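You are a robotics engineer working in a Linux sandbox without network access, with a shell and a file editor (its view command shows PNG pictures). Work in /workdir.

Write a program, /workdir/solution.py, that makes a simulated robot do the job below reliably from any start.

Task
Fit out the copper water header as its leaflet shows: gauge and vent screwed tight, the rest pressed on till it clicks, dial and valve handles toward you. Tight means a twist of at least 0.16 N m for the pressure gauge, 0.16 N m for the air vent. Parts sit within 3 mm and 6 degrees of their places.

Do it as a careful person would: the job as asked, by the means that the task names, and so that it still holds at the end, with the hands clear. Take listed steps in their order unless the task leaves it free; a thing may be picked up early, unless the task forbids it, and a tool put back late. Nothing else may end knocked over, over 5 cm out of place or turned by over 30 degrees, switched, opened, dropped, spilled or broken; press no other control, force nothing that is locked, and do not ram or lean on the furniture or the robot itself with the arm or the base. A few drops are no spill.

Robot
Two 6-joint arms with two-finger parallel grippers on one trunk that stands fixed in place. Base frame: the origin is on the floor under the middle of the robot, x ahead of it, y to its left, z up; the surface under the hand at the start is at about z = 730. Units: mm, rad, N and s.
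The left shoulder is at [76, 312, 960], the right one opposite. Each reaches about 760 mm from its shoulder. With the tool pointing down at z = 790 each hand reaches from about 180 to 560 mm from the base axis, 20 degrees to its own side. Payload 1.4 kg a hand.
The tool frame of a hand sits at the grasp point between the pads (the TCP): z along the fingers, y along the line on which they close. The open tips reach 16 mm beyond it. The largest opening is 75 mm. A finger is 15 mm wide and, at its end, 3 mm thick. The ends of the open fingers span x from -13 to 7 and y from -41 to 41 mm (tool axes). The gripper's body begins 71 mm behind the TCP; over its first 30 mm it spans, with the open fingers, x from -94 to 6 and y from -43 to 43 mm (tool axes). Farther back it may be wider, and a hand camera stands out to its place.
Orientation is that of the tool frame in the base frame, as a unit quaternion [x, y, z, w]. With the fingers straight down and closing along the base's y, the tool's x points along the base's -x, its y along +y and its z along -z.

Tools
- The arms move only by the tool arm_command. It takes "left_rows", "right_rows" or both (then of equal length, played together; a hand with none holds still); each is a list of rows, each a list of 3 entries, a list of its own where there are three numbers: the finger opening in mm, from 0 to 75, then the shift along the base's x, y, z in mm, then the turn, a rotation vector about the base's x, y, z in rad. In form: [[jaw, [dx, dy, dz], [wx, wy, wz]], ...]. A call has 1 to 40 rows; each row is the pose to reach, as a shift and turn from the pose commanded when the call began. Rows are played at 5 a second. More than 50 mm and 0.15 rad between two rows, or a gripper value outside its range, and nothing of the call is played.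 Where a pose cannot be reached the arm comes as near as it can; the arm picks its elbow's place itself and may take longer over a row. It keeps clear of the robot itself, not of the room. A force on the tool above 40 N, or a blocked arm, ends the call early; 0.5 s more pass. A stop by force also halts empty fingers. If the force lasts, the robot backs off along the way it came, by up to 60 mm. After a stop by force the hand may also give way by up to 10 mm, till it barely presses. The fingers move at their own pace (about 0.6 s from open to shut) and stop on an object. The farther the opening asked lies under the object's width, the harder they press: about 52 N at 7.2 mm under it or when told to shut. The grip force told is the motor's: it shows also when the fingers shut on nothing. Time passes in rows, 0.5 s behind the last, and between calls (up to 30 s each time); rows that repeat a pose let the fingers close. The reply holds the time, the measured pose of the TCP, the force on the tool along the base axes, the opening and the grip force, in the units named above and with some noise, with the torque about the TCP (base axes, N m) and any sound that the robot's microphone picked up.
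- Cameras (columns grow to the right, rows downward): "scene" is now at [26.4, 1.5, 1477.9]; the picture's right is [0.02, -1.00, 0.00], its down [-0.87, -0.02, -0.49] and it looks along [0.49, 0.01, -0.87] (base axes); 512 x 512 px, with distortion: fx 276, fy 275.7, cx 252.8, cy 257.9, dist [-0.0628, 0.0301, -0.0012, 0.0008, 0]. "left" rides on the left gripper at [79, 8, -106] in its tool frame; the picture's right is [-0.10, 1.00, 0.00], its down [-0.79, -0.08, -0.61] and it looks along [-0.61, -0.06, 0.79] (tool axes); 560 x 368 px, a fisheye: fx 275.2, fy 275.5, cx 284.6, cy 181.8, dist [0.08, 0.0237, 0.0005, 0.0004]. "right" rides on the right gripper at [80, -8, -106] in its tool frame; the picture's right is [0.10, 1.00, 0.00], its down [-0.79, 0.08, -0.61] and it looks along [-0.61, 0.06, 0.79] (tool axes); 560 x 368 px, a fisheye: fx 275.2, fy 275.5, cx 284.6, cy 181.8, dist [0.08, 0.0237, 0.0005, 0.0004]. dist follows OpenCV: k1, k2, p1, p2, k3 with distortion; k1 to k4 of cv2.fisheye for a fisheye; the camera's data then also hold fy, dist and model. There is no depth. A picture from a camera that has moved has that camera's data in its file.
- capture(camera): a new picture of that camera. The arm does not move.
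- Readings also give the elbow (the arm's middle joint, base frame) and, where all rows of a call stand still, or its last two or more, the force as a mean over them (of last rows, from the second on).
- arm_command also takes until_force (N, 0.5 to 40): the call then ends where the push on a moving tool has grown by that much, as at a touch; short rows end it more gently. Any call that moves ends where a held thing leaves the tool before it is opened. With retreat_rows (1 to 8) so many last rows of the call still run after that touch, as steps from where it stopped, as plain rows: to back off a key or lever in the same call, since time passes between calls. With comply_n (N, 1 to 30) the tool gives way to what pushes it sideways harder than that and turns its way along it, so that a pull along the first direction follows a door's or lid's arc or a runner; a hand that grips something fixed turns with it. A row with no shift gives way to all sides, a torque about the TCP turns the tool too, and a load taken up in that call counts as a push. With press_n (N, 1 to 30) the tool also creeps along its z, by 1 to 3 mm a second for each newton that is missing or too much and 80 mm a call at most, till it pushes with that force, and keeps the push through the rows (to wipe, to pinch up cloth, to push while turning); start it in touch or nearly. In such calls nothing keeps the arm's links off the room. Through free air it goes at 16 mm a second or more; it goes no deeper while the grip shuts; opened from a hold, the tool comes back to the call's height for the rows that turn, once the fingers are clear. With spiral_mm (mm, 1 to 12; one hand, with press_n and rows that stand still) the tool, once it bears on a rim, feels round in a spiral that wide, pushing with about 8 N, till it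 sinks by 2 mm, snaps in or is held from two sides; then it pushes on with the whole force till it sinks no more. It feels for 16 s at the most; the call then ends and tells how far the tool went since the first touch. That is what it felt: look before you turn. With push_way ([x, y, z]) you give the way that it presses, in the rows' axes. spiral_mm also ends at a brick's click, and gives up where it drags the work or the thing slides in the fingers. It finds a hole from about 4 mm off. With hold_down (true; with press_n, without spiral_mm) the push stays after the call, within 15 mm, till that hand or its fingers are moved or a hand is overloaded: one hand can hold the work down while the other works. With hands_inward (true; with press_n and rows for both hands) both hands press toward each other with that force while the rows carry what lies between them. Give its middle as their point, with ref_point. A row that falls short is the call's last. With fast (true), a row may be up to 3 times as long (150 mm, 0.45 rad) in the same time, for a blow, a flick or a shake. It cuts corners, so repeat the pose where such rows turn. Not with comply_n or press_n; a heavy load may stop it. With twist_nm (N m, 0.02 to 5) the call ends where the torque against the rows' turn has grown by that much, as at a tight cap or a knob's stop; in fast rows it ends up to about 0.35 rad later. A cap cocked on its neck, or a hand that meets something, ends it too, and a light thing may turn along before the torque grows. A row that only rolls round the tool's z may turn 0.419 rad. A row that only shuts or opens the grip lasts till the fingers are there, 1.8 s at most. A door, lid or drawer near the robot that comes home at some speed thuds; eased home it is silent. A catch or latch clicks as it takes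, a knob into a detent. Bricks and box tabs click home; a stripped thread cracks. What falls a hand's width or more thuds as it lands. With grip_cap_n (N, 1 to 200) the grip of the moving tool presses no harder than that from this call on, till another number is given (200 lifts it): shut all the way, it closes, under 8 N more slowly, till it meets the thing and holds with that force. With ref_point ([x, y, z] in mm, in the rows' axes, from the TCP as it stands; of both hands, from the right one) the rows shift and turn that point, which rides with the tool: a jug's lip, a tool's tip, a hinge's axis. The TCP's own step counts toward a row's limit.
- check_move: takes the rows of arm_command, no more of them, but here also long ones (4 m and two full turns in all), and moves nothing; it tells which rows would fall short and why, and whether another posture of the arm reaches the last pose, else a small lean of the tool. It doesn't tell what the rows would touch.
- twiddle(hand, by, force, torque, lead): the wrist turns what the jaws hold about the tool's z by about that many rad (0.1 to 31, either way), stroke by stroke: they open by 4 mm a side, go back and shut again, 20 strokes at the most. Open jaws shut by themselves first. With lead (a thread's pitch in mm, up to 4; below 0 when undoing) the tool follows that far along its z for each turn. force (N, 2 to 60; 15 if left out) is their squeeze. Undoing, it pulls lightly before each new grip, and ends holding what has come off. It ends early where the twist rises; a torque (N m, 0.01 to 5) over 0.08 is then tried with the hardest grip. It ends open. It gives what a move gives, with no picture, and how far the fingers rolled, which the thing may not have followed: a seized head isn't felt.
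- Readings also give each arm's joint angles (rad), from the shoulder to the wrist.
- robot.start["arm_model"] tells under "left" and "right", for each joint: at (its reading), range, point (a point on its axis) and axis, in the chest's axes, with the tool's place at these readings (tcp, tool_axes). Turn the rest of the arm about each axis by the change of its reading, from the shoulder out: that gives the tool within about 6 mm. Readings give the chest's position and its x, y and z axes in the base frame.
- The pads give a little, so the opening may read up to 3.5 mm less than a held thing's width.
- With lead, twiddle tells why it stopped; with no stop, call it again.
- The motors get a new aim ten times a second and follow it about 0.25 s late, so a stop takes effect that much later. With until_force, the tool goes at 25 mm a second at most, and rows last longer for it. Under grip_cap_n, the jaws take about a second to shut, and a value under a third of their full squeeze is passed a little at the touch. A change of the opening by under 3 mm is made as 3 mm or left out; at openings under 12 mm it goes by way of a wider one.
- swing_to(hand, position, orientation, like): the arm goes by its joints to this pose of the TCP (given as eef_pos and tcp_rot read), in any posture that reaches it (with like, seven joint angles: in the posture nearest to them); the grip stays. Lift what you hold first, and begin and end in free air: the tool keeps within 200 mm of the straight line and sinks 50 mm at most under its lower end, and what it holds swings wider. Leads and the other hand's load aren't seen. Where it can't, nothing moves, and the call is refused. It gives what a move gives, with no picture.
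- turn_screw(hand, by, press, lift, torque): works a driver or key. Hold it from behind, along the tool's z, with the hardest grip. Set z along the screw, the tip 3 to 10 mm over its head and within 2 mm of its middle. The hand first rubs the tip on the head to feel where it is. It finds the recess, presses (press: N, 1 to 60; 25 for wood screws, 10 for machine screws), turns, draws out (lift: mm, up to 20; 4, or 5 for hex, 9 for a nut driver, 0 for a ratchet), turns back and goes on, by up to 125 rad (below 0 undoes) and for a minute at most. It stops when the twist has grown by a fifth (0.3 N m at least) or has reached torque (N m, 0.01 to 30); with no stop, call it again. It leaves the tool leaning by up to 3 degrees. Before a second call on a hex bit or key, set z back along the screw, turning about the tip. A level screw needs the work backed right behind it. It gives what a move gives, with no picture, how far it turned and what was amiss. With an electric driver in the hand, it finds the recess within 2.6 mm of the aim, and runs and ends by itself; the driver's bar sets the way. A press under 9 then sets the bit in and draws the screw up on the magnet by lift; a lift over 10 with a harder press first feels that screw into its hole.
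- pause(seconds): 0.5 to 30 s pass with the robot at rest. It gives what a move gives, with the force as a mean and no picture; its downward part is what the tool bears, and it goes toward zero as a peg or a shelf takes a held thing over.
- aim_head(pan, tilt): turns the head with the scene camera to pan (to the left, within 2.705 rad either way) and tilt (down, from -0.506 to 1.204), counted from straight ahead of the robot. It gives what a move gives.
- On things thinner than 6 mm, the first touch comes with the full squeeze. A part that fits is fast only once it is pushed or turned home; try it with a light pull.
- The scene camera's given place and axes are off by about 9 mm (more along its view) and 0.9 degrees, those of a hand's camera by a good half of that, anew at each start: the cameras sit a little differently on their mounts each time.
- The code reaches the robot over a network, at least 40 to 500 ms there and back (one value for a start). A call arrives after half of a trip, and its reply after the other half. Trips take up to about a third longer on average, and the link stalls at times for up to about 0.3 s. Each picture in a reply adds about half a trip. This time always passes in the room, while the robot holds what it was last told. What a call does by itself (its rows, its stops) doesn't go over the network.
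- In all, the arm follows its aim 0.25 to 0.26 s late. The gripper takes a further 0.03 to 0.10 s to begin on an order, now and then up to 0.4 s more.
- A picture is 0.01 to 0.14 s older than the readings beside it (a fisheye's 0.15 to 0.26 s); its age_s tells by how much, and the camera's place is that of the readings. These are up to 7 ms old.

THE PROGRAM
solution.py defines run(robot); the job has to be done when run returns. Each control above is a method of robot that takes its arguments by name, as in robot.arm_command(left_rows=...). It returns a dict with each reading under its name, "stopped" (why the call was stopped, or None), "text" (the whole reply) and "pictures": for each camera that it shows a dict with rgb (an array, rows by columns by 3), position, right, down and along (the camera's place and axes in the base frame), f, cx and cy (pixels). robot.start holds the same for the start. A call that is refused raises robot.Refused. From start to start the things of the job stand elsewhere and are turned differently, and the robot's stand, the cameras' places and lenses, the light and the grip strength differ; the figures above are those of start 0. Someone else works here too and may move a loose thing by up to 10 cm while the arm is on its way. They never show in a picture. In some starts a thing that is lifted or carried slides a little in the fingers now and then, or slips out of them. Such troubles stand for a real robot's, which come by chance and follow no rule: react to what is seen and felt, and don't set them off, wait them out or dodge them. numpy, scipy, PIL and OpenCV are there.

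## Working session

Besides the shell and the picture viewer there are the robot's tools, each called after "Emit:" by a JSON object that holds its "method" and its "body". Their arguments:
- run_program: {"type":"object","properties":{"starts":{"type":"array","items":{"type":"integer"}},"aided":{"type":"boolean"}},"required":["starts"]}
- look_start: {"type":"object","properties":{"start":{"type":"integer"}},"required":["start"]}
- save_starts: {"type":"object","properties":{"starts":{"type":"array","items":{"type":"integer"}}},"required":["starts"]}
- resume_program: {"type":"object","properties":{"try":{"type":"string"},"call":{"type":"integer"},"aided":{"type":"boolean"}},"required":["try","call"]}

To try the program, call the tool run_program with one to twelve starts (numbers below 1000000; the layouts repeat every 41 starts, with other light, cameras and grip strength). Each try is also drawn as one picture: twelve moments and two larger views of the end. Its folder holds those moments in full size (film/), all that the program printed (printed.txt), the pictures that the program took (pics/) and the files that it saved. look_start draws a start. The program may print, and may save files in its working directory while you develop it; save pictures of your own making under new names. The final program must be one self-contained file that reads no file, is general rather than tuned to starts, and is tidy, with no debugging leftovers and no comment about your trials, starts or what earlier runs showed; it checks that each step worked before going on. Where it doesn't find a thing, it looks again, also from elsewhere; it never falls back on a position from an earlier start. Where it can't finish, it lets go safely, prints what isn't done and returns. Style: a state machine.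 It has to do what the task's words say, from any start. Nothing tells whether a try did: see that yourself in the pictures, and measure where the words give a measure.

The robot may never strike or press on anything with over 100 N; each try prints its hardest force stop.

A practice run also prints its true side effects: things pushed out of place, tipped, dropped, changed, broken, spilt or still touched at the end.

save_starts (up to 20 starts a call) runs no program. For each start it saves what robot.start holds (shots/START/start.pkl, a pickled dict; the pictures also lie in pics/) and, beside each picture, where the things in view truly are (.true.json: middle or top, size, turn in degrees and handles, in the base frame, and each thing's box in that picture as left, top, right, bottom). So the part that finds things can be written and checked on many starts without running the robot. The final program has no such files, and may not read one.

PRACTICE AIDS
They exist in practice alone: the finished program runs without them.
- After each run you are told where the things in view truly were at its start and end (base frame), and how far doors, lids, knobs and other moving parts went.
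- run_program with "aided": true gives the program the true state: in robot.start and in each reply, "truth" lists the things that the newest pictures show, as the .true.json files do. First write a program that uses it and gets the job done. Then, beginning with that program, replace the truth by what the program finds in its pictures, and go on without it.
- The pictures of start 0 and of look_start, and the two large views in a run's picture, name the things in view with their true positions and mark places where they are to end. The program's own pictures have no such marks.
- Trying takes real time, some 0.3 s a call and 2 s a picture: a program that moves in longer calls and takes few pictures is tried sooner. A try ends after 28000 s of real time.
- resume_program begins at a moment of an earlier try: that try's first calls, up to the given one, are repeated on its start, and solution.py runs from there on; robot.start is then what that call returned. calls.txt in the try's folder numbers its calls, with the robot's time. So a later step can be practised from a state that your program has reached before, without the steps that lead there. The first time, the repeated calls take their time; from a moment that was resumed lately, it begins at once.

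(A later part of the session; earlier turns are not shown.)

```bash
cd /workdir && ls && wc -l src/* && cat build.py && cat src/a_geom.py src/b_shapes.py
```

```text
__pycache__
build.py
data
dev.py
exp.py
feas.py
fing.pkl
lab.py
leaf.pkl
lib.py
lv.py
mklab.py
mont.py
net1.pkl
net1m.pkl
net2.pkl
old
pics
pm.py
py
rec.py
runs
shots
solution.py
src
start0
t
train.py
train1.txt
up.py
v
   108 src/a_geom.py
   200 src/b_shapes.py
    66 src/c_things.py
    48 src/d_camera.py
    49 src/e_classifier.py
   203 src/f_fitting.py
   271 src/g_kinematics.py
   234 src/h_grasps.py
   146 src/i_hands.py
   249 src/j_workplace.py
    93 src/k_job.py
   504 src/z_weights.py
  2171 total
"""build.py final | build.py dev FILE [RUN CALL]"""
import glob,sys
src='\n\n'.join(open(f).read() for f in sorted(glob.glob('/workdir/src/*.py')))
if sys.argv[1]=='dev':
    src+=open('/workdir/rec.py').read()+'\nRESUME=%r\n'%((sys.argv[3],int(sys.argv[4])) if len(sys.argv)>3 else None,)+open(sys.argv[2]).read()
open('/workdir/solution.py','w').write(src);compile(src,'s','exec');print(len(src.splitlines()),'lines')
import base64
import zlib
from functools import lru_cache

import cv2
import numpy as np
from scipy.linalg import block_diag
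from scipy.spatial import ConvexHull
from scipy.spatial.transform import Rotation

# --------------------------------------------------------------------------
# Poses are 4 x 4 matrices; lengths are in mm and angles in rad.
# --------------------------------------------------------------------------

EX, EY, EZ = np.eye(3)
DEG = np.pi / 180


def unit(v):
    return v / (np.linalg.norm(v, axis=-1, keepdims=True) + 1e-12)


def wrap(angle):
    return (angle + np.pi) % (2 * np.pi) - np.pi


def angle_between(a, b):
    return np.arccos(np.clip((unit(a) * unit(b)).sum(-1), -1, 1))


def turn(rotvec):
    rotvec = np.asarray(rotvec, float)
    return Rotation.from_rotvec(rotvec.reshape(-1, 3)).as_matrix().reshape(rotvec.shape + (3,))


def rotvec_of(R):
    return Rotation.from_matrix(R[..., :3, :3].reshape(-1, 3, 3)).as_rotvec().reshape(R.shape[:-2] + (3,))


def pose(p=(0, 0, 0), R=np.eye(3)):
    p, R = np.asarray(p, float), np.asarray(R, float)
    T = np.zeros(np.broadcast_shapes(p.shape[:-1], R.shape[:-2]) + (4, 4))
    T[..., :3, :3], T[..., :3, 3], T[..., 3, 3] = R, p, 1
    return T


def spin(axis, angle):
    angle, K = np.asarray(angle, float)[..., None, None], np.cross(np.eye(3), axis)
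    return pose(R=np.eye(3) + np.sin(angle) * K + (1 - np.cos(angle)) * (K @ K))


def inv(T):
    Rt = np.swapaxes(T[..., :3, :3], -1, -2)
    return pose(-(Rt @ T[..., :3, 3:])[..., 0], Rt)


def apply(T, points):
    """Points (n, 3) moved by one pose, or by each of many poses."""
    points = np.asarray(points, float)
    if points.ndim == 1:
        return T[..., :3, :3] @ points + T[..., :3, 3]
    return points @ np.swapaxes(T[..., :3, :3], -1, -2) + T[..., None, :3, 3]


def nudge(shift, rotvec, centre):
    """The motion that turns about centre and then shifts."""
    R = turn(rotvec)
    return pose(np.asarray(shift) + centre - R @ centre, R)


def spread_of(shift, turn_, axes=np.eye(3)):
    """The covariance of a [shift, turn] with these standard deviations along the axes."""
    return block_diag(*(axes[:3, :3] @ np.diag(np.broadcast_to(a, 3) ** 2) @ axes[:3, :3].T for a in (shift, turn_)))


def difference(T, origin, centre):
    """The [shift, turn] that nudge needs to bring origin to T."""
    motion = T @ inv(origin)
    return np.concatenate([apply(motion, centre) - centre, rotvec_of(motion)], -1)


def line(start, goal, step, swing):
    """Poses from start (left out) straight to goal, at most step and swing apart."""
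    move = difference(goal, start, start[:3, 3])
    count = 1 + int(max(np.linalg.norm(move[:3]) / step, np.linalg.norm(move[3:]) / swing))
    moves = np.outer(np.arange(1, count + 1) / count, move)
    return nudge(moves[:, :3], moves[:, 3:], start[:3, 3]) @ start


def raised(T, height):
    return pose([0, 0, height]) @ T


def frame_along(z, x_hint=EX):
    """A rotation whose z axis is z and whose x axis is near x_hint."""
    z = unit(np.asarray(z, float))
    y = np.cross(z, x_hint)
    y = unit(y if np.linalg.norm(y) > 1e-6 else np.cross(z, EY))
    return np.stack([np.cross(y, z), y, z], 1)


def heading(v):
    return np.arctan2(v[..., 1], v[..., 0])


def grid(*axes):
    """Every combination of the given values, as one flat array for each axis."""
    return [a.ravel() for a in np.meshgrid(*axes, indexing="ij")]
# --------------------------------------------------------------------------
# Shapes: every thing is a union of cones and convex blocks, each of one material.
# --------------------------------------------------------------------------

OTHER, WOOD, PAPER, ROBOT, COPPER, BRASS, BLACK, RED, BLUE, WHITE, BORE = range(11)
ORANGE, DIAL, MATERIALS = COPPER, WHITE, 11  # Look-alikes count as one material.


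class Cone:
    """A cut cone from z0 to z1 of its frame; its ends may show a disc of another material."""

    def __init__(self, z0, z1, r0, r1, material, frame=np.eye(4), ends=(None, None)):
        self.frame = frame @ pose([0, 0, z0])
        self.back = inv(self.frame)
        self.h, self.r0, self.r1, self.material, self.ends = z1 - z0, r0, r1, material, ends
        self.centre = apply(self.frame, [0, 0, self.h / 2])
        self.radius = np.hypot(self.h / 2, max(r0, r1))

    def cast(self, eye, rays):
        e, d = apply(self.back, eye), rays @ self.frame[:3, :3]
        k = (self.r1 - self.r0) / self.h
        re = self.r0 + k * e[2]
        a = d[:, 0] ** 2 + d[:, 1] ** 2 - (k * d[:, 2]) ** 2
        b = e[0] * d[:, 0] + e[1] * d[:, 1] - re * k * d[:, 2]
        disc = b * b - a * (e[0] ** 2 + e[1] ** 2 - re * re)
        t = (-b - np.sqrt(np.maximum(disc, 0))) / np.where(np.abs(a) < 1e-9, 1e-9, a)
        z = e[2] + t * d[:, 2]
        depth = np.where((disc > 0) & (t > 0) & (z >= 0) & (z <= self.h), t, np.inf)
        material = np.full(len(rays), self.material)
        if not 0 <= e[2] <= self.h:
            z, r, end = (0, self.r0, self.ends[0]) if e[2] < 0 else (self.h, self.r1, self.ends[1])
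            t = (z - e[2]) / np.where(np.abs(d[:, 2]) < 1e-9, 1e-9, d[:, 2])
            rho = np.hypot(e[0] + t * d[:, 0], e[1] + t * d[:, 1])
            hit = (t > 0) & (rho <= r)
            depth[hit] = t[hit]
            if end:
                material[hit & (rho < end[0])] = end[1]
        return depth, material

    def outline(self, eye, step):
        """Points on the rims and flanks as seen from eye, with their tangents."""
        e, points, tangents = apply(self.back, eye), [], []
        rims = [(0, self.r0), (self.h, self.r1)]
        rims += [(z, end[0]) for z, end in zip((0, self.h), self.ends) if end]
        for z, r in rims:
            a = np.linspace(0, 2 * np.pi, max(8, int(2 * np.pi * r / step)), endpoint=False)
            points.append(np.stack([r * np.cos(a), r * np.sin(a), 0 * a + z], 1))
            tangents.append(np.stack([-np.sin(a), np.cos(a), 0 * a], 1))
        k = (self.r1 - self.r0) / self.h
        c = (self.r0 + k * e[2]) / (np.hypot(e[0], e[1]) + 1e-9)
        if abs(c) < 1:
            n = max(1, int(self.h / step))
            z = (np.arange(n) + 0.5) * self.h / n
            for a in heading(e) + np.arccos(c) * np.array([1, -1]):
                r = self.r0 + k * z
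                points.append(np.stack([r * np.cos(a), r * np.sin(a), z], 1))
                tangents.append(np.tile(unit(np.array([k * np.cos(a), k * np.sin(a), 1])), (n, 1)))
        return apply(self.frame, np.vstack(points)), np.vstack(tangents) @ self.frame[:3, :3].T

    def distance(self, points):
        p = points @ self.back[:3, :3].T.astype(points.dtype) + self.back[:3, 3].astype(points.dtype)
        a = np.hypot(p[..., 0], p[..., 1]) - max(self.r0, self.r1)
        b = np.abs(p[..., 2] - self.h / 2) - self.h / 2
        return np.hypot(np.maximum(a, 0), np.maximum(b, 0)) + np.minimum(np.maximum(a, b), 0)

    def surface(self, step):
        """Points all over the surface, with their normals and materials."""
        points, normals, materials = [], [], []
        n = max(1, round(self.h / step))
        rings = [(z, self.r0 + (self.r1 - self.r0) * z / self.h, 0, None) for z in (np.arange(n) + 0.5) * self.h / n]
        for z, r, side, end in ((0, self.r0, -1, self.ends[0]), (self.h, self.r1, 1, self.ends[1])):
            rings += [(z, rho, side, end) for rho in np.arange(r - step / 3, 0, -step)]
        for z, r, side, end in rings:
            a = np.linspace(0, 2 * np.pi, max(3, round(2 * np.pi * r / step)), endpoint=False) + z
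            out = np.stack([np.cos(a), np.sin(a), 0 * a], 1)
            points.append(out * r + z * EZ)
            normals.append(0 * out + side * EZ if side else out)
            materials += [end[1] if end and r < end[0] else self.material] * len(a)
        return apply(self.frame, np.vstack(points)), np.vstack(normals) @ self.frame[:3, :3].T, np.array(materials)


class Block:
    """The convex hull of some corners."""

    def __init__(self, corners, material):
        self.corners, self.material = np.asarray(corners, float), material
        hull = ConvexHull(self.corners)
        self.faces = self.corners[hull.simplices], hull.equations[:, :3]
        self.planes = np.unique(hull.equations.round(6), axis=0)
        self.edges = [[self.corners[v] for v in face if v in hull.simplices[j]]
                      for i, face in enumerate(hull.simplices) for j in hull.neighbors[i]
                      if j > i and hull.equations[i, :3] @ hull.equations[j, :3] < 0.9999]
        self.centre = (self.corners.min(0) + self.corners.max(0)) / 2
        self.radius = np.linalg.norm(self.corners - self.centre, axis=1).max()

    def cast(self, eye, rays):
        slope = rays @ self.planes[:, :3].T
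        t = -(self.planes[:, :3] @ eye + self.planes[:, 3]) / np.where(np.abs(slope) < 1e-9, 1e-9, slope)
        near = np.where(slope <= -1e-9, t, -np.inf).max(1)
        far = np.where(slope > -1e-9, t, np.inf).min(1)
        return np.where((near < far) & (near > 0), near, np.inf), np.full(len(rays), self.material)

    def outline(self, eye, step):
        points, tangents = [], []
        for a, b in self.edges:
            n = max(1, int(np.linalg.norm(b - a) / step))
            points.append(a + (b - a) * ((np.arange(n) + 0.5) / n)[:, None])
            tangents.append(np.tile(unit(b - a), (n, 1)))
        return np.vstack(points), np.vstack(tangents)

    def distance(self, points):
        planes = self.planes.astype(points.dtype)
        return (points @ planes[:, :3].T + planes[:, 3]).max(-1)

    def surface(self, step):
        points, normals, rng = [], [], np.random.default_rng(0)
        for (a, b, c), normal in zip(*self.faces):
            n = max(1, round(np.linalg.norm(np.cross(b - a, c - a)) / 2 / step ** 2))
            points.append(rng.dirichlet([1, 1, 1], n) @ np.array([a, b, c]))
            normals.append(np.tile(normal, (n, 1)))
        points = np.vstack(points)
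        return points, np.vstack(normals), np.full(len(points), self.material)


def box(x, y, z, material):
    return Block(np.stack(grid(x, y, z), 1), material)


def rounded_box(x, y, z, r, material):
    """A box whose edges are cut back by r."""
    inner = [(lo + r, hi - r) for lo, hi in (x, y, z)]
    return Block(np.vstack([np.stack(grid(*inner[:i], side, *inner[i + 1:]), 1)
                            for i, side in enumerate((x, y, z))]), material)


def hexagon(z0, z1, flats, material):
    a, z = grid(np.arange(6) * 60 * DEG, (z0, z1))
    r = flats / np.sqrt(3)
    return Block(np.stack([r * np.cos(a), r * np.sin(a), z], 1), material)


class Shape:
    """A rigid union of cones and blocks."""

    def __init__(self, solids):
        self.solids = solids
        self.centres = np.array([s.centre for s in solids])
        self.radii = np.array([s.radius for s in solids])
        self.centre = (self.centres.min(0) + self.centres.max(0)) / 2
        self.radius = (np.linalg.norm(self.centres - self.centre, axis=1) + self.radii).max()
        self._surfaces = {}

    def distance(self, points):
        return np.min([s.distance(points) for s in self.solids], 0)

    def surface(self, step):
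        """Points on the outside, about step apart, with their normals and materials."""
        if step not in self._surfaces:
            p, n, m = (np.concatenate(a) for a in zip(*(s.surface(step) for s in self.solids)))
            outside = self.distance(p + 1.5 * n) > 0
            self._surfaces[step] = p[outside], n[outside], m[outside]
        return self._surfaces[step]

    def outline(self, eye, step):
        return tuple(np.vstack(a) for a in zip(*(s.outline(eye, step) for s in self.solids)))


class Thing:
    """A shape at a pose, with the covariance of that pose about the shape's centre."""

    def __init__(self, shape, T, spread=None):
        self.shape, self.pose, self.spread = shape, T, spread

    @property
    def centre(self):
        return apply(self.pose, self.shape.centre)


def cast(scene, eye, rays):
    """Depth, material and index of the first of the scene's things that each ray meets."""
    depth = np.full(len(rays), np.inf)
    material, index = np.full(len(rays), -1), np.full(len(rays), -1)

    def pointing_at(centre, radius, e, d):
        reach = (centre - e) @ (centre - e) - radius ** 2
        return np.flatnonzero(d @ (centre - e) > np.sqrt(reach)) if reach > 0 else np.arange(len(d))

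    for i, thing in enumerate(scene):
        some = pointing_at(thing.centre, thing.shape.radius, eye, rays)
        if not len(some):
            continue
        e, d = apply(inv(thing.pose), eye), rays[some] @ thing.pose[:3, :3]
        for solid in thing.shape.solids:
            few = pointing_at(solid.centre, solid.radius, e, d)
            if len(few):
                t, m = solid.cast(e, d[few])
                nearer = t < depth[some[few]]
                at = some[few[nearer]]
                depth[at], material[at], index[at] = t[nearer], m[nearer], i
    return depth, material, index
```

```bash
cd /workdir && cat src/c_things.py src/d_camera.py && grep -v '^    "' src/e_classifier.py | cut -c1-200
```

```text
# --------------------------------------------------------------------------
# The kit.  A part's frame sits at its lower end, z along it, x toward its handle or dial.
# The header's frame sits on the bench under its middle, y toward the gauge's end.
# --------------------------------------------------------------------------

BENCH_Z = 730.0
STUB_TOP, SOCKET_TOP = 81.0, 65.0


def collet(material):
    return [Cone(0, 1, 12.9, 12.9, material, ends=((8.2, BORE), None)), Cone(1, 5.5, 13, 13, BLACK)]


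def threaded_foot():
    return [Cone(0, 11, 5.6, 5.6, BRASS), hexagon(11, 23, 18, BRASS)]


def valve_shape(colour):
    return Shape(collet(colour) + [
        Cone(5.5, 22, 12.9, 12.9, colour), Cone(22, 42, 12.6, 12.6, BRASS),
        Cone(42, 64, 12.9, 12.9, colour, ends=(None, (8.2, BORE))),
        Cone(12, 18.5, 3, 3, BRASS, pose([0, 0, 32], frame_along(EX, EZ))),
        rounded_box((18, 23), (-4, 4), (16, 48), 1.3, colour)])


def pipe_shape(colour):
    return Shape([Cone(0, 90, 7.7, 7.7, colour, ends=((5.7, BORE), (5.7, BORE)))])


def cap_shape():
    return Shape(collet(BRASS) + [Cone(5.5, 26.8, 12.9, 12.9, BRASS), Cone(26.8, 30, 12.9, 10, BRASS)])


def vent_shape():
    return Shape(threaded_foot() + [Cone(23, 26, 13, 15.8, BRASS), Cone(26, 60, 15.8, 15.8, BRASS),
                                    Cone(60, 63, 15.8, 13, BRASS), Cone(63, 72, 4.6, 4.6, RED)])


def gauge_shape():
    case = pose([0, 0, 51], frame_along(EX, EZ))
    return Shape(threaded_foot() + [
        Cone(23, 29, 5, 5, BRASS), Cone(-11, -9.5, 22.3, 23.8, BLACK, case), Cone(-9.5, 9.5, 23.8, 23.8, BLACK, case),
        Cone(9.5, 11, 23.8, 22.5, BLACK, case, (None, (21.9, DIAL)))])


def header_shape():
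    solids = [Cone(-213, 213, 14.1, 14.1, COPPER, pose([0, 0, 33.1], frame_along(EY)))]
    for y in range(-125, 126, 50):
        at = pose([0, y, 0])
        solids += [Cone(38, 53, 10.4, 10.4, COPPER, at), Cone(53, 55, 10.4, 8.4, COPPER, at),
                   Cone(55, STUB_TOP - 1, 7.7, 7.7, COPPER, at), Cone(STUB_TOP - 1, STUB_TOP, 7.7, 6.7, COPPER, at)]
    for side in (1, -1):
        solids += [Cone(38, SOCKET_TOP, 11.9, 11.9, BRASS, pose([0, 190 * side, 0]), (None, (6.5, BORE))),
                   rounded_box((-20, 20), (158 * side - 7.2, 158 * side + 7.2), (12, 49.7), 1.5, BLACK)]
    return Shape(solids)


HEADER = header_shape()
TIMBER = Shape([box((-30, 30), (-225, 225), (0, 14), WOOD), box((-125, 84), (265, 305), (0, 28), WOOD),
                box((-125, 84), (-305, -265), (0, 28), WOOD)])
LEAFLET = Shape([Block([[x + d, y, z] for x, z in ((0, 3), (143, 263)) for y in (-210, 210) for d in (0, 1)], PAPER)])
OTHER_KIT = Shape([box((-118, -92), (392, 418), (0, 15), OTHER), box((-48, -22), (392, 418), (0, 15), OTHER),
                   box((50, 100), (386, 409), (0, 31), OTHER), box((-165, 140), (460, 820), (0, 62), OTHER),
                   Block([[x, y, z] for x, z in ((195, 0), (338, 265), (390, 0)) for y in (370, 795)], OTHER)])
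BENCH_LOW, BENCH_HIGH = np.array([-222.0, -350.0]), np.array([480.0, 868.0])
PLATE = Shape([box((-100, 156), (-436, 436), (790, 860), ROBOT)])
# --------------------------------------------------------------------------
# Cameras
# --------------------------------------------------------------------------

class Lens:
    """Maps between pixels and directions in the camera's frame (x right, y down, z ahead)."""

    def __init__(self, picture):
        self.focal = np.array([picture["f"], picture["fy"]], np.float32)
        self.middle = np.array([picture["cx"], picture["cy"]], np.float32)
        self.dist, self.fisheye = [float(k) for k in picture["dist"]], picture["model"] == "fisheye"
        self.size = np.array(picture["rgb"].shape[1::-1])

    def _bend(self, x, y):
        k, r2 = self.dist, x * x + y * y
        if self.fisheye:
            gain = 1 + r2 * (k[0] + r2 * (k[1] + r2 * (k[2] + r2 * k[3])))
            return np.stack([x * gain, y * gain], -1)
        gain = 1 + r2 * (k[0] + r2 * (k[1] + r2 * k[4]))
        return np.stack([x * gain + 2 * k[2] * x * y + k[3] * (r2 + 2 * x * x),
                         y * gain + 2 * k[3] * x * y + k[2] * (r2 + 2 * y * y)], -1)

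    def pixels(self, points):
        x, y, z = points[..., 0], points[..., 1], points[..., 2]
        if self.fisheye:
            r = np.hypot(x, y) + 1e-9
            scale = np.arctan2(r, z) / r
        else:
            scale = 1 / np.maximum(z, 0.3 * np.hypot(x, y) + 1e-6)
        return self._bend(x * scale, y * scale) * self.focal + self.middle

    def rays(self, pixels):
        goal = (np.asarray(pixels, float) - self.middle) / self.focal
        p = goal.copy()
        for _ in range(8):
            p += 0.85 * (goal - self._bend(p[..., 0], p[..., 1]))
        if self.fisheye:
            a = np.linalg.norm(p, axis=-1, keepdims=True) + 1e-9
            return np.concatenate([p * np.sin(a) / a, np.cos(a)], -1)
        return unit(np.concatenate([p, np.ones_like(p[..., :1])], -1))

    def inside(self, pixels, margin=0):
        return ((pixels >= margin) & (pixels <= self.size - 1 - margin)).all(-1)


def stated_pose(picture):
    axes = np.array([picture["right"], picture["down"], picture["along"]], float).T
    return pose(picture["position"], Rotation.from_matrix(axes).as_matrix())
# --------------------------------------------------------------------------
# A small U-Net tells each pixel's material.  Its weights stand at the end of this file.
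# --------------------------------------------------------------------------

# Each layer's window (2 halves the picture), its inputs and its outputs.
LAYERS = [(3, 3, 12), (2, 12, 24), (3, 24, 24), (2, 24, 32), (3, 32, 32), (2, 32, 32), (3, 32, 32), (3, 32, 32),
          (3, 32, 24), (3, 24, 12), (3, 12, 16), (1, 16, MATERIALS)]


@lru_cache(None)
def network():
    data, layers = zlib.decompress(base64.b85decode("".join(WEIGHTS.split()))), []
    for window, inputs, outputs in LAYERS:
        scale, bias = np.frombuffer(data, np.float32, 2 * outputs).reshape(2, outputs)
        steps = np.frombuffer(data, np.int8, window * window * inputs * outputs, 8 * outputs)
        layers.append((steps.reshape(window, window, inputs, outputs) * scale, bias))
        data = data[8 * outputs + len(steps):]
    return layers


def features(rgb):
    r, g, b = np.moveaxis(np.log(rgb.astype(np.float32) + 10), -1, 0)
    return np.stack([(r + g + b) / 2 - 7, 3 * (r - g) - 0.5, 2 * (g - b) - 0.5], -1)


def material_shares(rgb):
    layers = iter(network())

    def layer(x, floor=0.0):
        weights, bias = next(layers)
        n, (h, w) = len(weights), x.shape[:2]
        x, stride = np.pad(x, ((n // 3,), (n // 3,), (0,))), 2 if n == 2 else 1
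        taps = (x[i:i + h:stride, j:j + w:stride] @ weights[i, j] for i in range(n) for j in range(n))
        return np.maximum(sum(taps) + bias, floor)

    def doubled(x):
        return x.repeat(2, 0).repeat(2, 1)

    h, w = rgb.shape[:2]
    full = layer(features(np.pad(rgb, ((8, 8 + -h % 8), (8, 8 + -w % 8), (0, 0)), "edge")))
    half = layer(layer(full))
    quarter = layer(layer(half))
    x = layer(layer(layer(quarter)))
    for skipped in (quarter, half, full):
        x = layer(doubled(x) + skipped)
    x = layer(x, -np.inf)[8:8 + h, 8:8 + w]
    x = np.exp(x - x.max(-1, keepdims=True))
    return (255 * x / x.sum(-1, keepdims=True) + 0.5).astype(np.uint8)
```

```bash
cd /workdir && cat src/f_fitting.py
```

```text
# --------------------------------------------------------------------------
# Fitting shapes to pictures
# --------------------------------------------------------------------------

def lookup(maps, pixels, channels):
    """Bilinear values, from 0 to 1, of 8-bit maps (rows, columns, channels) at pixels."""
    h, w = maps.shape[:2]
    u, v = np.clip(pixels[..., 0], 0, w - 1.001), np.clip(pixels[..., 1], 0, h - 1.001)
    i, j = v.astype(int), u.astype(int)
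    a, b = v - i, u - j
    return ((1 - a) * ((1 - b) * maps[i, j, channels] + b * maps[i, j + 1, channels])
            + a * ((1 - b) * maps[i + 1, j, channels] + b * maps[i + 1, j + 1, channels])) / 255


class View:
    """A picture: each pixel's share of each material, and the pose of the camera that took it.

    Riders are things that move with the camera, posed in its frame; it turns about its pivot when refined."""

    ACROSS = np.array([-2.5, -1.5, -0.4, 0.4, 1.5, 2.5])

    def __init__(self, picture, T, spread=None, pivot=(0, 0, 0)):
        self.lens, self.shares = Lens(picture), material_shares(picture["rgb"])
        self.pose, self.spread, self.pivot, self.riders = T, spread, pivot, []
        self.expect(None)

    @property
    def eye(self):
        return self.pose[:3, 3]

    @property
    def centre(self):
        return apply(self.pose, self.pivot)

    def pixels(self, points):
        return self.lens.pixels((points - self.eye) @ self.pose[:3, :3])

    def rays(self, pixels):
        return self.lens.rays(pixels) @ self.pose[:3, :3].T

    def on_level(self, pixels, z):
        rays = self.rays(pixels)
        return self.eye + rays * ((z - self.eye[2]) / np.minimum(rays[..., 2:], -1e-3))

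    def cast(self, scene, rays):
        return cast(list(scene) + [Thing(r.shape, self.pose @ r.pose) for r in self.riders], self.eye, rays)

    def expect(self, scene):
        """From now on, what this scene (or nothing) hides or explains gets no vote."""
        self._votes, self._bar = {}, (255 - self.shares[..., ROBOT]) // 5 * 2
        self._depth = np.full(self._bar.shape, 1e4, np.float16)
        if scene is not None:
            depth, material = (a.repeat(2, 0).repeat(2, 1) for a in self.render(scene, 2)[1:3])
            (h, w), kit = self._bar.shape, np.where(material > ROBOT, material, ROBOT)[..., None]
            known = np.take_along_axis(self.shares, kit[:h, :w], 2)[..., 0] * (material[:h, :w] > ROBOT)
            self._bar, self._depth = np.maximum(self._bar, known), np.minimum(depth[:h, :w] + 8, self._depth)

    def votes(self, points, materials, blur):
        """How much the picture speaks for (+) or against (-) these materials at points in the camera's frame."""
        far = np.sqrt(np.einsum("...i,...i->...", points, points))
        blur = int(np.clip(np.rint(2 * np.log2(blur * self.lens.focal[0] / far.ravel()[::7].mean())), -2, 7))
        if blur not in self._votes:
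            votes = cv2.GaussianBlur(self.shares.astype(np.int16) - self._bar[..., None], (0, 0), 2 ** (blur / 2))
            self._votes[blur] = (votes >> 1).astype(np.int8)
        pixels = self.lens.pixels(points)
        u, v = (np.clip(pixels[..., i] + 0.5, 0, self.lens.size[i] - 1).astype(int) for i in (0, 1))
        seen = (np.abs(u - pixels[..., 0]) + np.abs(v - pixels[..., 1]) < 1.5) & (far < self._depth[v, u])
        return self._votes[blur][v, u, materials] * (seen / np.float32(127)), seen, far

    def match(self, shape, poses, step, blur):
        """For many poses of a shape, the votes summed over the area (mm2) that it would show."""
        points, normals, materials = shape.surface(step)
        sums = []
        for T in np.array_split(inv(self.pose) @ poses, len(poses) * len(points) // 60000 + 1):
            R = np.swapaxes(T[:, :3, :3], 1, 2).astype(np.float32)
            p, n = points.astype(np.float32) @ R + T[:, None, :3, 3].astype(np.float32), normals.astype(np.float32) @ R
            votes, _, far = self.votes(p, materials, blur)
            sums.append((votes * np.maximum(-np.einsum("ijk,ijk->ij", p, n), 0) / far).sum(1))
        return np.concatenate(sums) * step ** 2

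    def render(self, scene, stride=1, window=None):
        """Pixels, and the depth, material and index of what the scene shows there."""
        low, high = window if window is not None else ((0, 0), self.lens.size)
        pixels = np.stack(np.meshgrid(np.arange(low[0], high[0], stride), np.arange(low[1], high[1], stride)), -1)
        seen = self.cast(scene, self.rays(pixels.reshape(-1, 2)))
        return (pixels, *(a.reshape(pixels.shape[:2]) for a in seen))

    def agreement(self, scene, thing):
        """The share of a thing's visible pixels that show its material, and the area (mm2) that they cover."""
        px = self.pixels(apply(thing.pose, thing.shape.surface(6)[0]))
        low, high = np.maximum(px.min(0) - 4, 0).astype(int), np.minimum(px.max(0) + 5, self.lens.size).astype(int)
        if (high <= low).any():
            return 0.0, 0.0
        stride = 1 + int((high - low).max() / 100)
        pixels, depth, material, index = self.render(scene, stride, (low, high))
        own = index == scene.index(thing)
        shares = self.shares[pixels[own][:, 1], pixels[own][:, 0]] / 255
        free = 1 - shares[:, ROBOT]
        area = (free * (depth[own] * stride / self.lens.focal[0]) ** 2).sum()
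        return shares[np.arange(len(shares)), material[own]].sum() / (free.sum() + 1e-6), area

    def contour(self, scene, things):
        """Where the things' materials should change: points, owners, pixels, normals and the materials across."""
        points, tangents, owners = [], [], []
        for i, thing in enumerate(things):
            eye = apply(inv(thing.pose), self.eye)
            pixel = np.linalg.norm(thing.shape.centres - eye, axis=1).mean() / self.lens.focal[0]
            p, t = thing.shape.outline(eye, (2 + thing.shape.radius / 150) * pixel)
            points.append(apply(thing.pose, p))
            tangents.append(t @ thing.pose[:3, :3].T)
            owners.append(np.full(len(p), i))
        points, tangents, owners = map(np.concatenate, (points, tangents, owners))
        k = np.flatnonzero(self.lens.inside(self.pixels(points), 4))
        k = k[self.cast(scene, unit(points[k] - self.eye))[0] > np.linalg.norm(points[k] - self.eye, axis=1) - 1.5]
        pixels = self.pixels(points[k])
        normals = unit(self.pixels(points[k] + 0.2 * tangents[k]) - pixels)[:, ::-1] * [1, -1]
        across = pixels[:, None] + normals[:, None] * self.ACROSS[:, None]
        labels = self.cast(scene, self.rays(across.reshape(-1, 2)))[1].reshape(len(k), len(self.ACROSS))
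        keep = labels[:, 2] != labels[:, 3]
        return points[k[keep]], owners[k[keep]], pixels[keep], normals[keep], labels[keep]

    def edges(self, pixels, normals, labels, reach):
        """How far along their normals the picture has the contour points' edges, and how surely."""
        steps = np.arange(-reach - 2.5, reach + 3)
        line = pixels[:, None] + normals[:, None] * steps[:, None]
        own = np.where(labels[:, 2] >= 0, labels[:, 2], labels[:, 3])
        free = 1 - lookup(self.shares, line, ROBOT) * (own != ROBOT)[:, None]

        def share(label):
            value = lookup(self.shares, line, np.where(label >= 0, label, own)[:, None])
            return np.where(label[:, None] >= 0, value, np.clip(free - value, 0, 1))

        profile = [share(labels[:, k]) for k in range(6)]
        shifts = np.arange(-reach, reach + 1)
        both = [sum(profile[k][:, k:k + len(shifts)] for k in half) / 3 for half in ((0, 1, 2), (3, 4, 5))]
        score = both[0] * both[1] * self.lens.inside(line[:, 2:2 + len(shifts)], 2)
        best = np.argmax(score * np.exp(-0.5 * (shifts / (1.2 * reach)) ** 2), 1)
        rows = np.arange(len(pixels))
        near = rows[:, None], best[:, None] + np.arange(1, 5)
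        before, after = profile[2][near], profile[3][near]
        thick = (labels[:, 1] == labels[:, 2]) & (labels[:, 3] == labels[:, 4])
        ramp = before / (before + after + 1e-6)
        offset = shifts[best] + np.where(thick, ramp.sum(1) - 2, ramp[:, 1:3].sum(1) - 1)
        return offset, np.clip(2 * score[rows, best] - 0.5, 0, 1) * np.where(thick, 1, 0.4)


def support(view, scene, thing):
    """The share of a thing's visible contour that lies on an edge of the picture, and that contour's length."""
    _, _, pixels, normals, labels = view.contour(scene, [thing])
    offset, sure = view.edges(pixels, normals, labels, 2)
    clear = (labels[:, 1] == labels[:, 2]) & (labels[:, 3] == labels[:, 4]) & (labels != ROBOT).all(1)
    clear &= lookup(view.shares, pixels, ROBOT) < 0.2
    return (np.minimum(2 * sure, 1) * (np.abs(offset) < 1.5))[clear].sum() / (clear.sum() + 1), clear.sum()


def refine(views, scene, free, reaches=(5, 3, 2, 2), expected=None):
    """Moves the free things and views till the contours lie on the pictures' edges; gives their new spreads.

    Each is drawn toward its expected pose (the present one, if left out) as its spread says."""
    expected = expected or [f.pose for f in free]
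    prior = block_diag(*(np.linalg.inv(f.spread) for f in free))
    for reach in reaches:
        rows, offsets, weights = [], [], []
        for view in views:
            things = [t for t in scene if t in free or (view in free and t.spread is not None)]
            points, owners, pixels, normals, labels = view.contour(scene, things)
            offset, sure = view.edges(pixels, normals, labels, reach)
            slope = np.stack([((view.pixels(points + 0.1 * e) - pixels) * normals).sum(1) / 0.1 for e in np.eye(3)], 1)
            J = np.zeros((len(points), len(free), 6))
            for i, f in enumerate(free):
                if f is view or f in things:
                    sign = -1 if f is view else (owners == things.index(f))[:, None]
                    J[:, i] = sign * np.hstack([slope, np.cross(points - f.centre, slope)])
            rows.append(J.reshape(len(points), len(prior)))
            offsets.append(offset)
            weights.append(sure)
        J, r, w = map(np.concatenate, (rows, offsets, weights))
        off = np.concatenate([difference(f.pose, T, apply(T @ inv(f.pose), f.centre)) for f, T in zip(free, expected)])
        step = np.zeros(len(prior))
        for scale in (reach, reach / 2, max(reach / 4, 0.7), max(reach / 6, 0.5)):
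            weighted = J.T * (0.5 * w / (1 + ((r - J @ step) / scale) ** 2) ** 2)
            information = weighted @ J + prior
            step = np.linalg.solve(information, weighted @ r - prior @ off)
        for f, move in zip(free, step.reshape(-1, 6)):
            f.pose = nudge(move[:3], move[3:], f.centre) @ f.pose
    spread = np.linalg.inv(information)
    return [spread[i:i + 6, i:i + 6] for i in range(0, len(prior), 6)]


def search(score, T, centre, spread, count=160, rounds=5, pull=0.0):
    """Cross-entropy search round the pose T: the pose with the best score(poses, round), and that score."""
    rng, root = np.random.default_rng(0), np.linalg.cholesky(spread)
    best = mean = np.zeros(6)
    shape = np.eye(6)
    for k in range(rounds):
        tries = np.vstack([best, mean, mean + rng.normal(size=(count, 6)) @ shape.T])
        moves = tries @ root.T
        poses = nudge(moves[:, :3], moves[:, 3:], centre) @ T
        values = score(poses, k) - pull * (tries ** 2).sum(1)
        elite = tries[np.argsort(-values)[:max(8, count // 10)]]
        best, mean = elite[0], elite.mean(0)
        shape = np.linalg.cholesky(0.7 * np.cov(elite.T) + 0.3 * shape @ shape.T)
    return poses[values.argmax()], values.max()
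```

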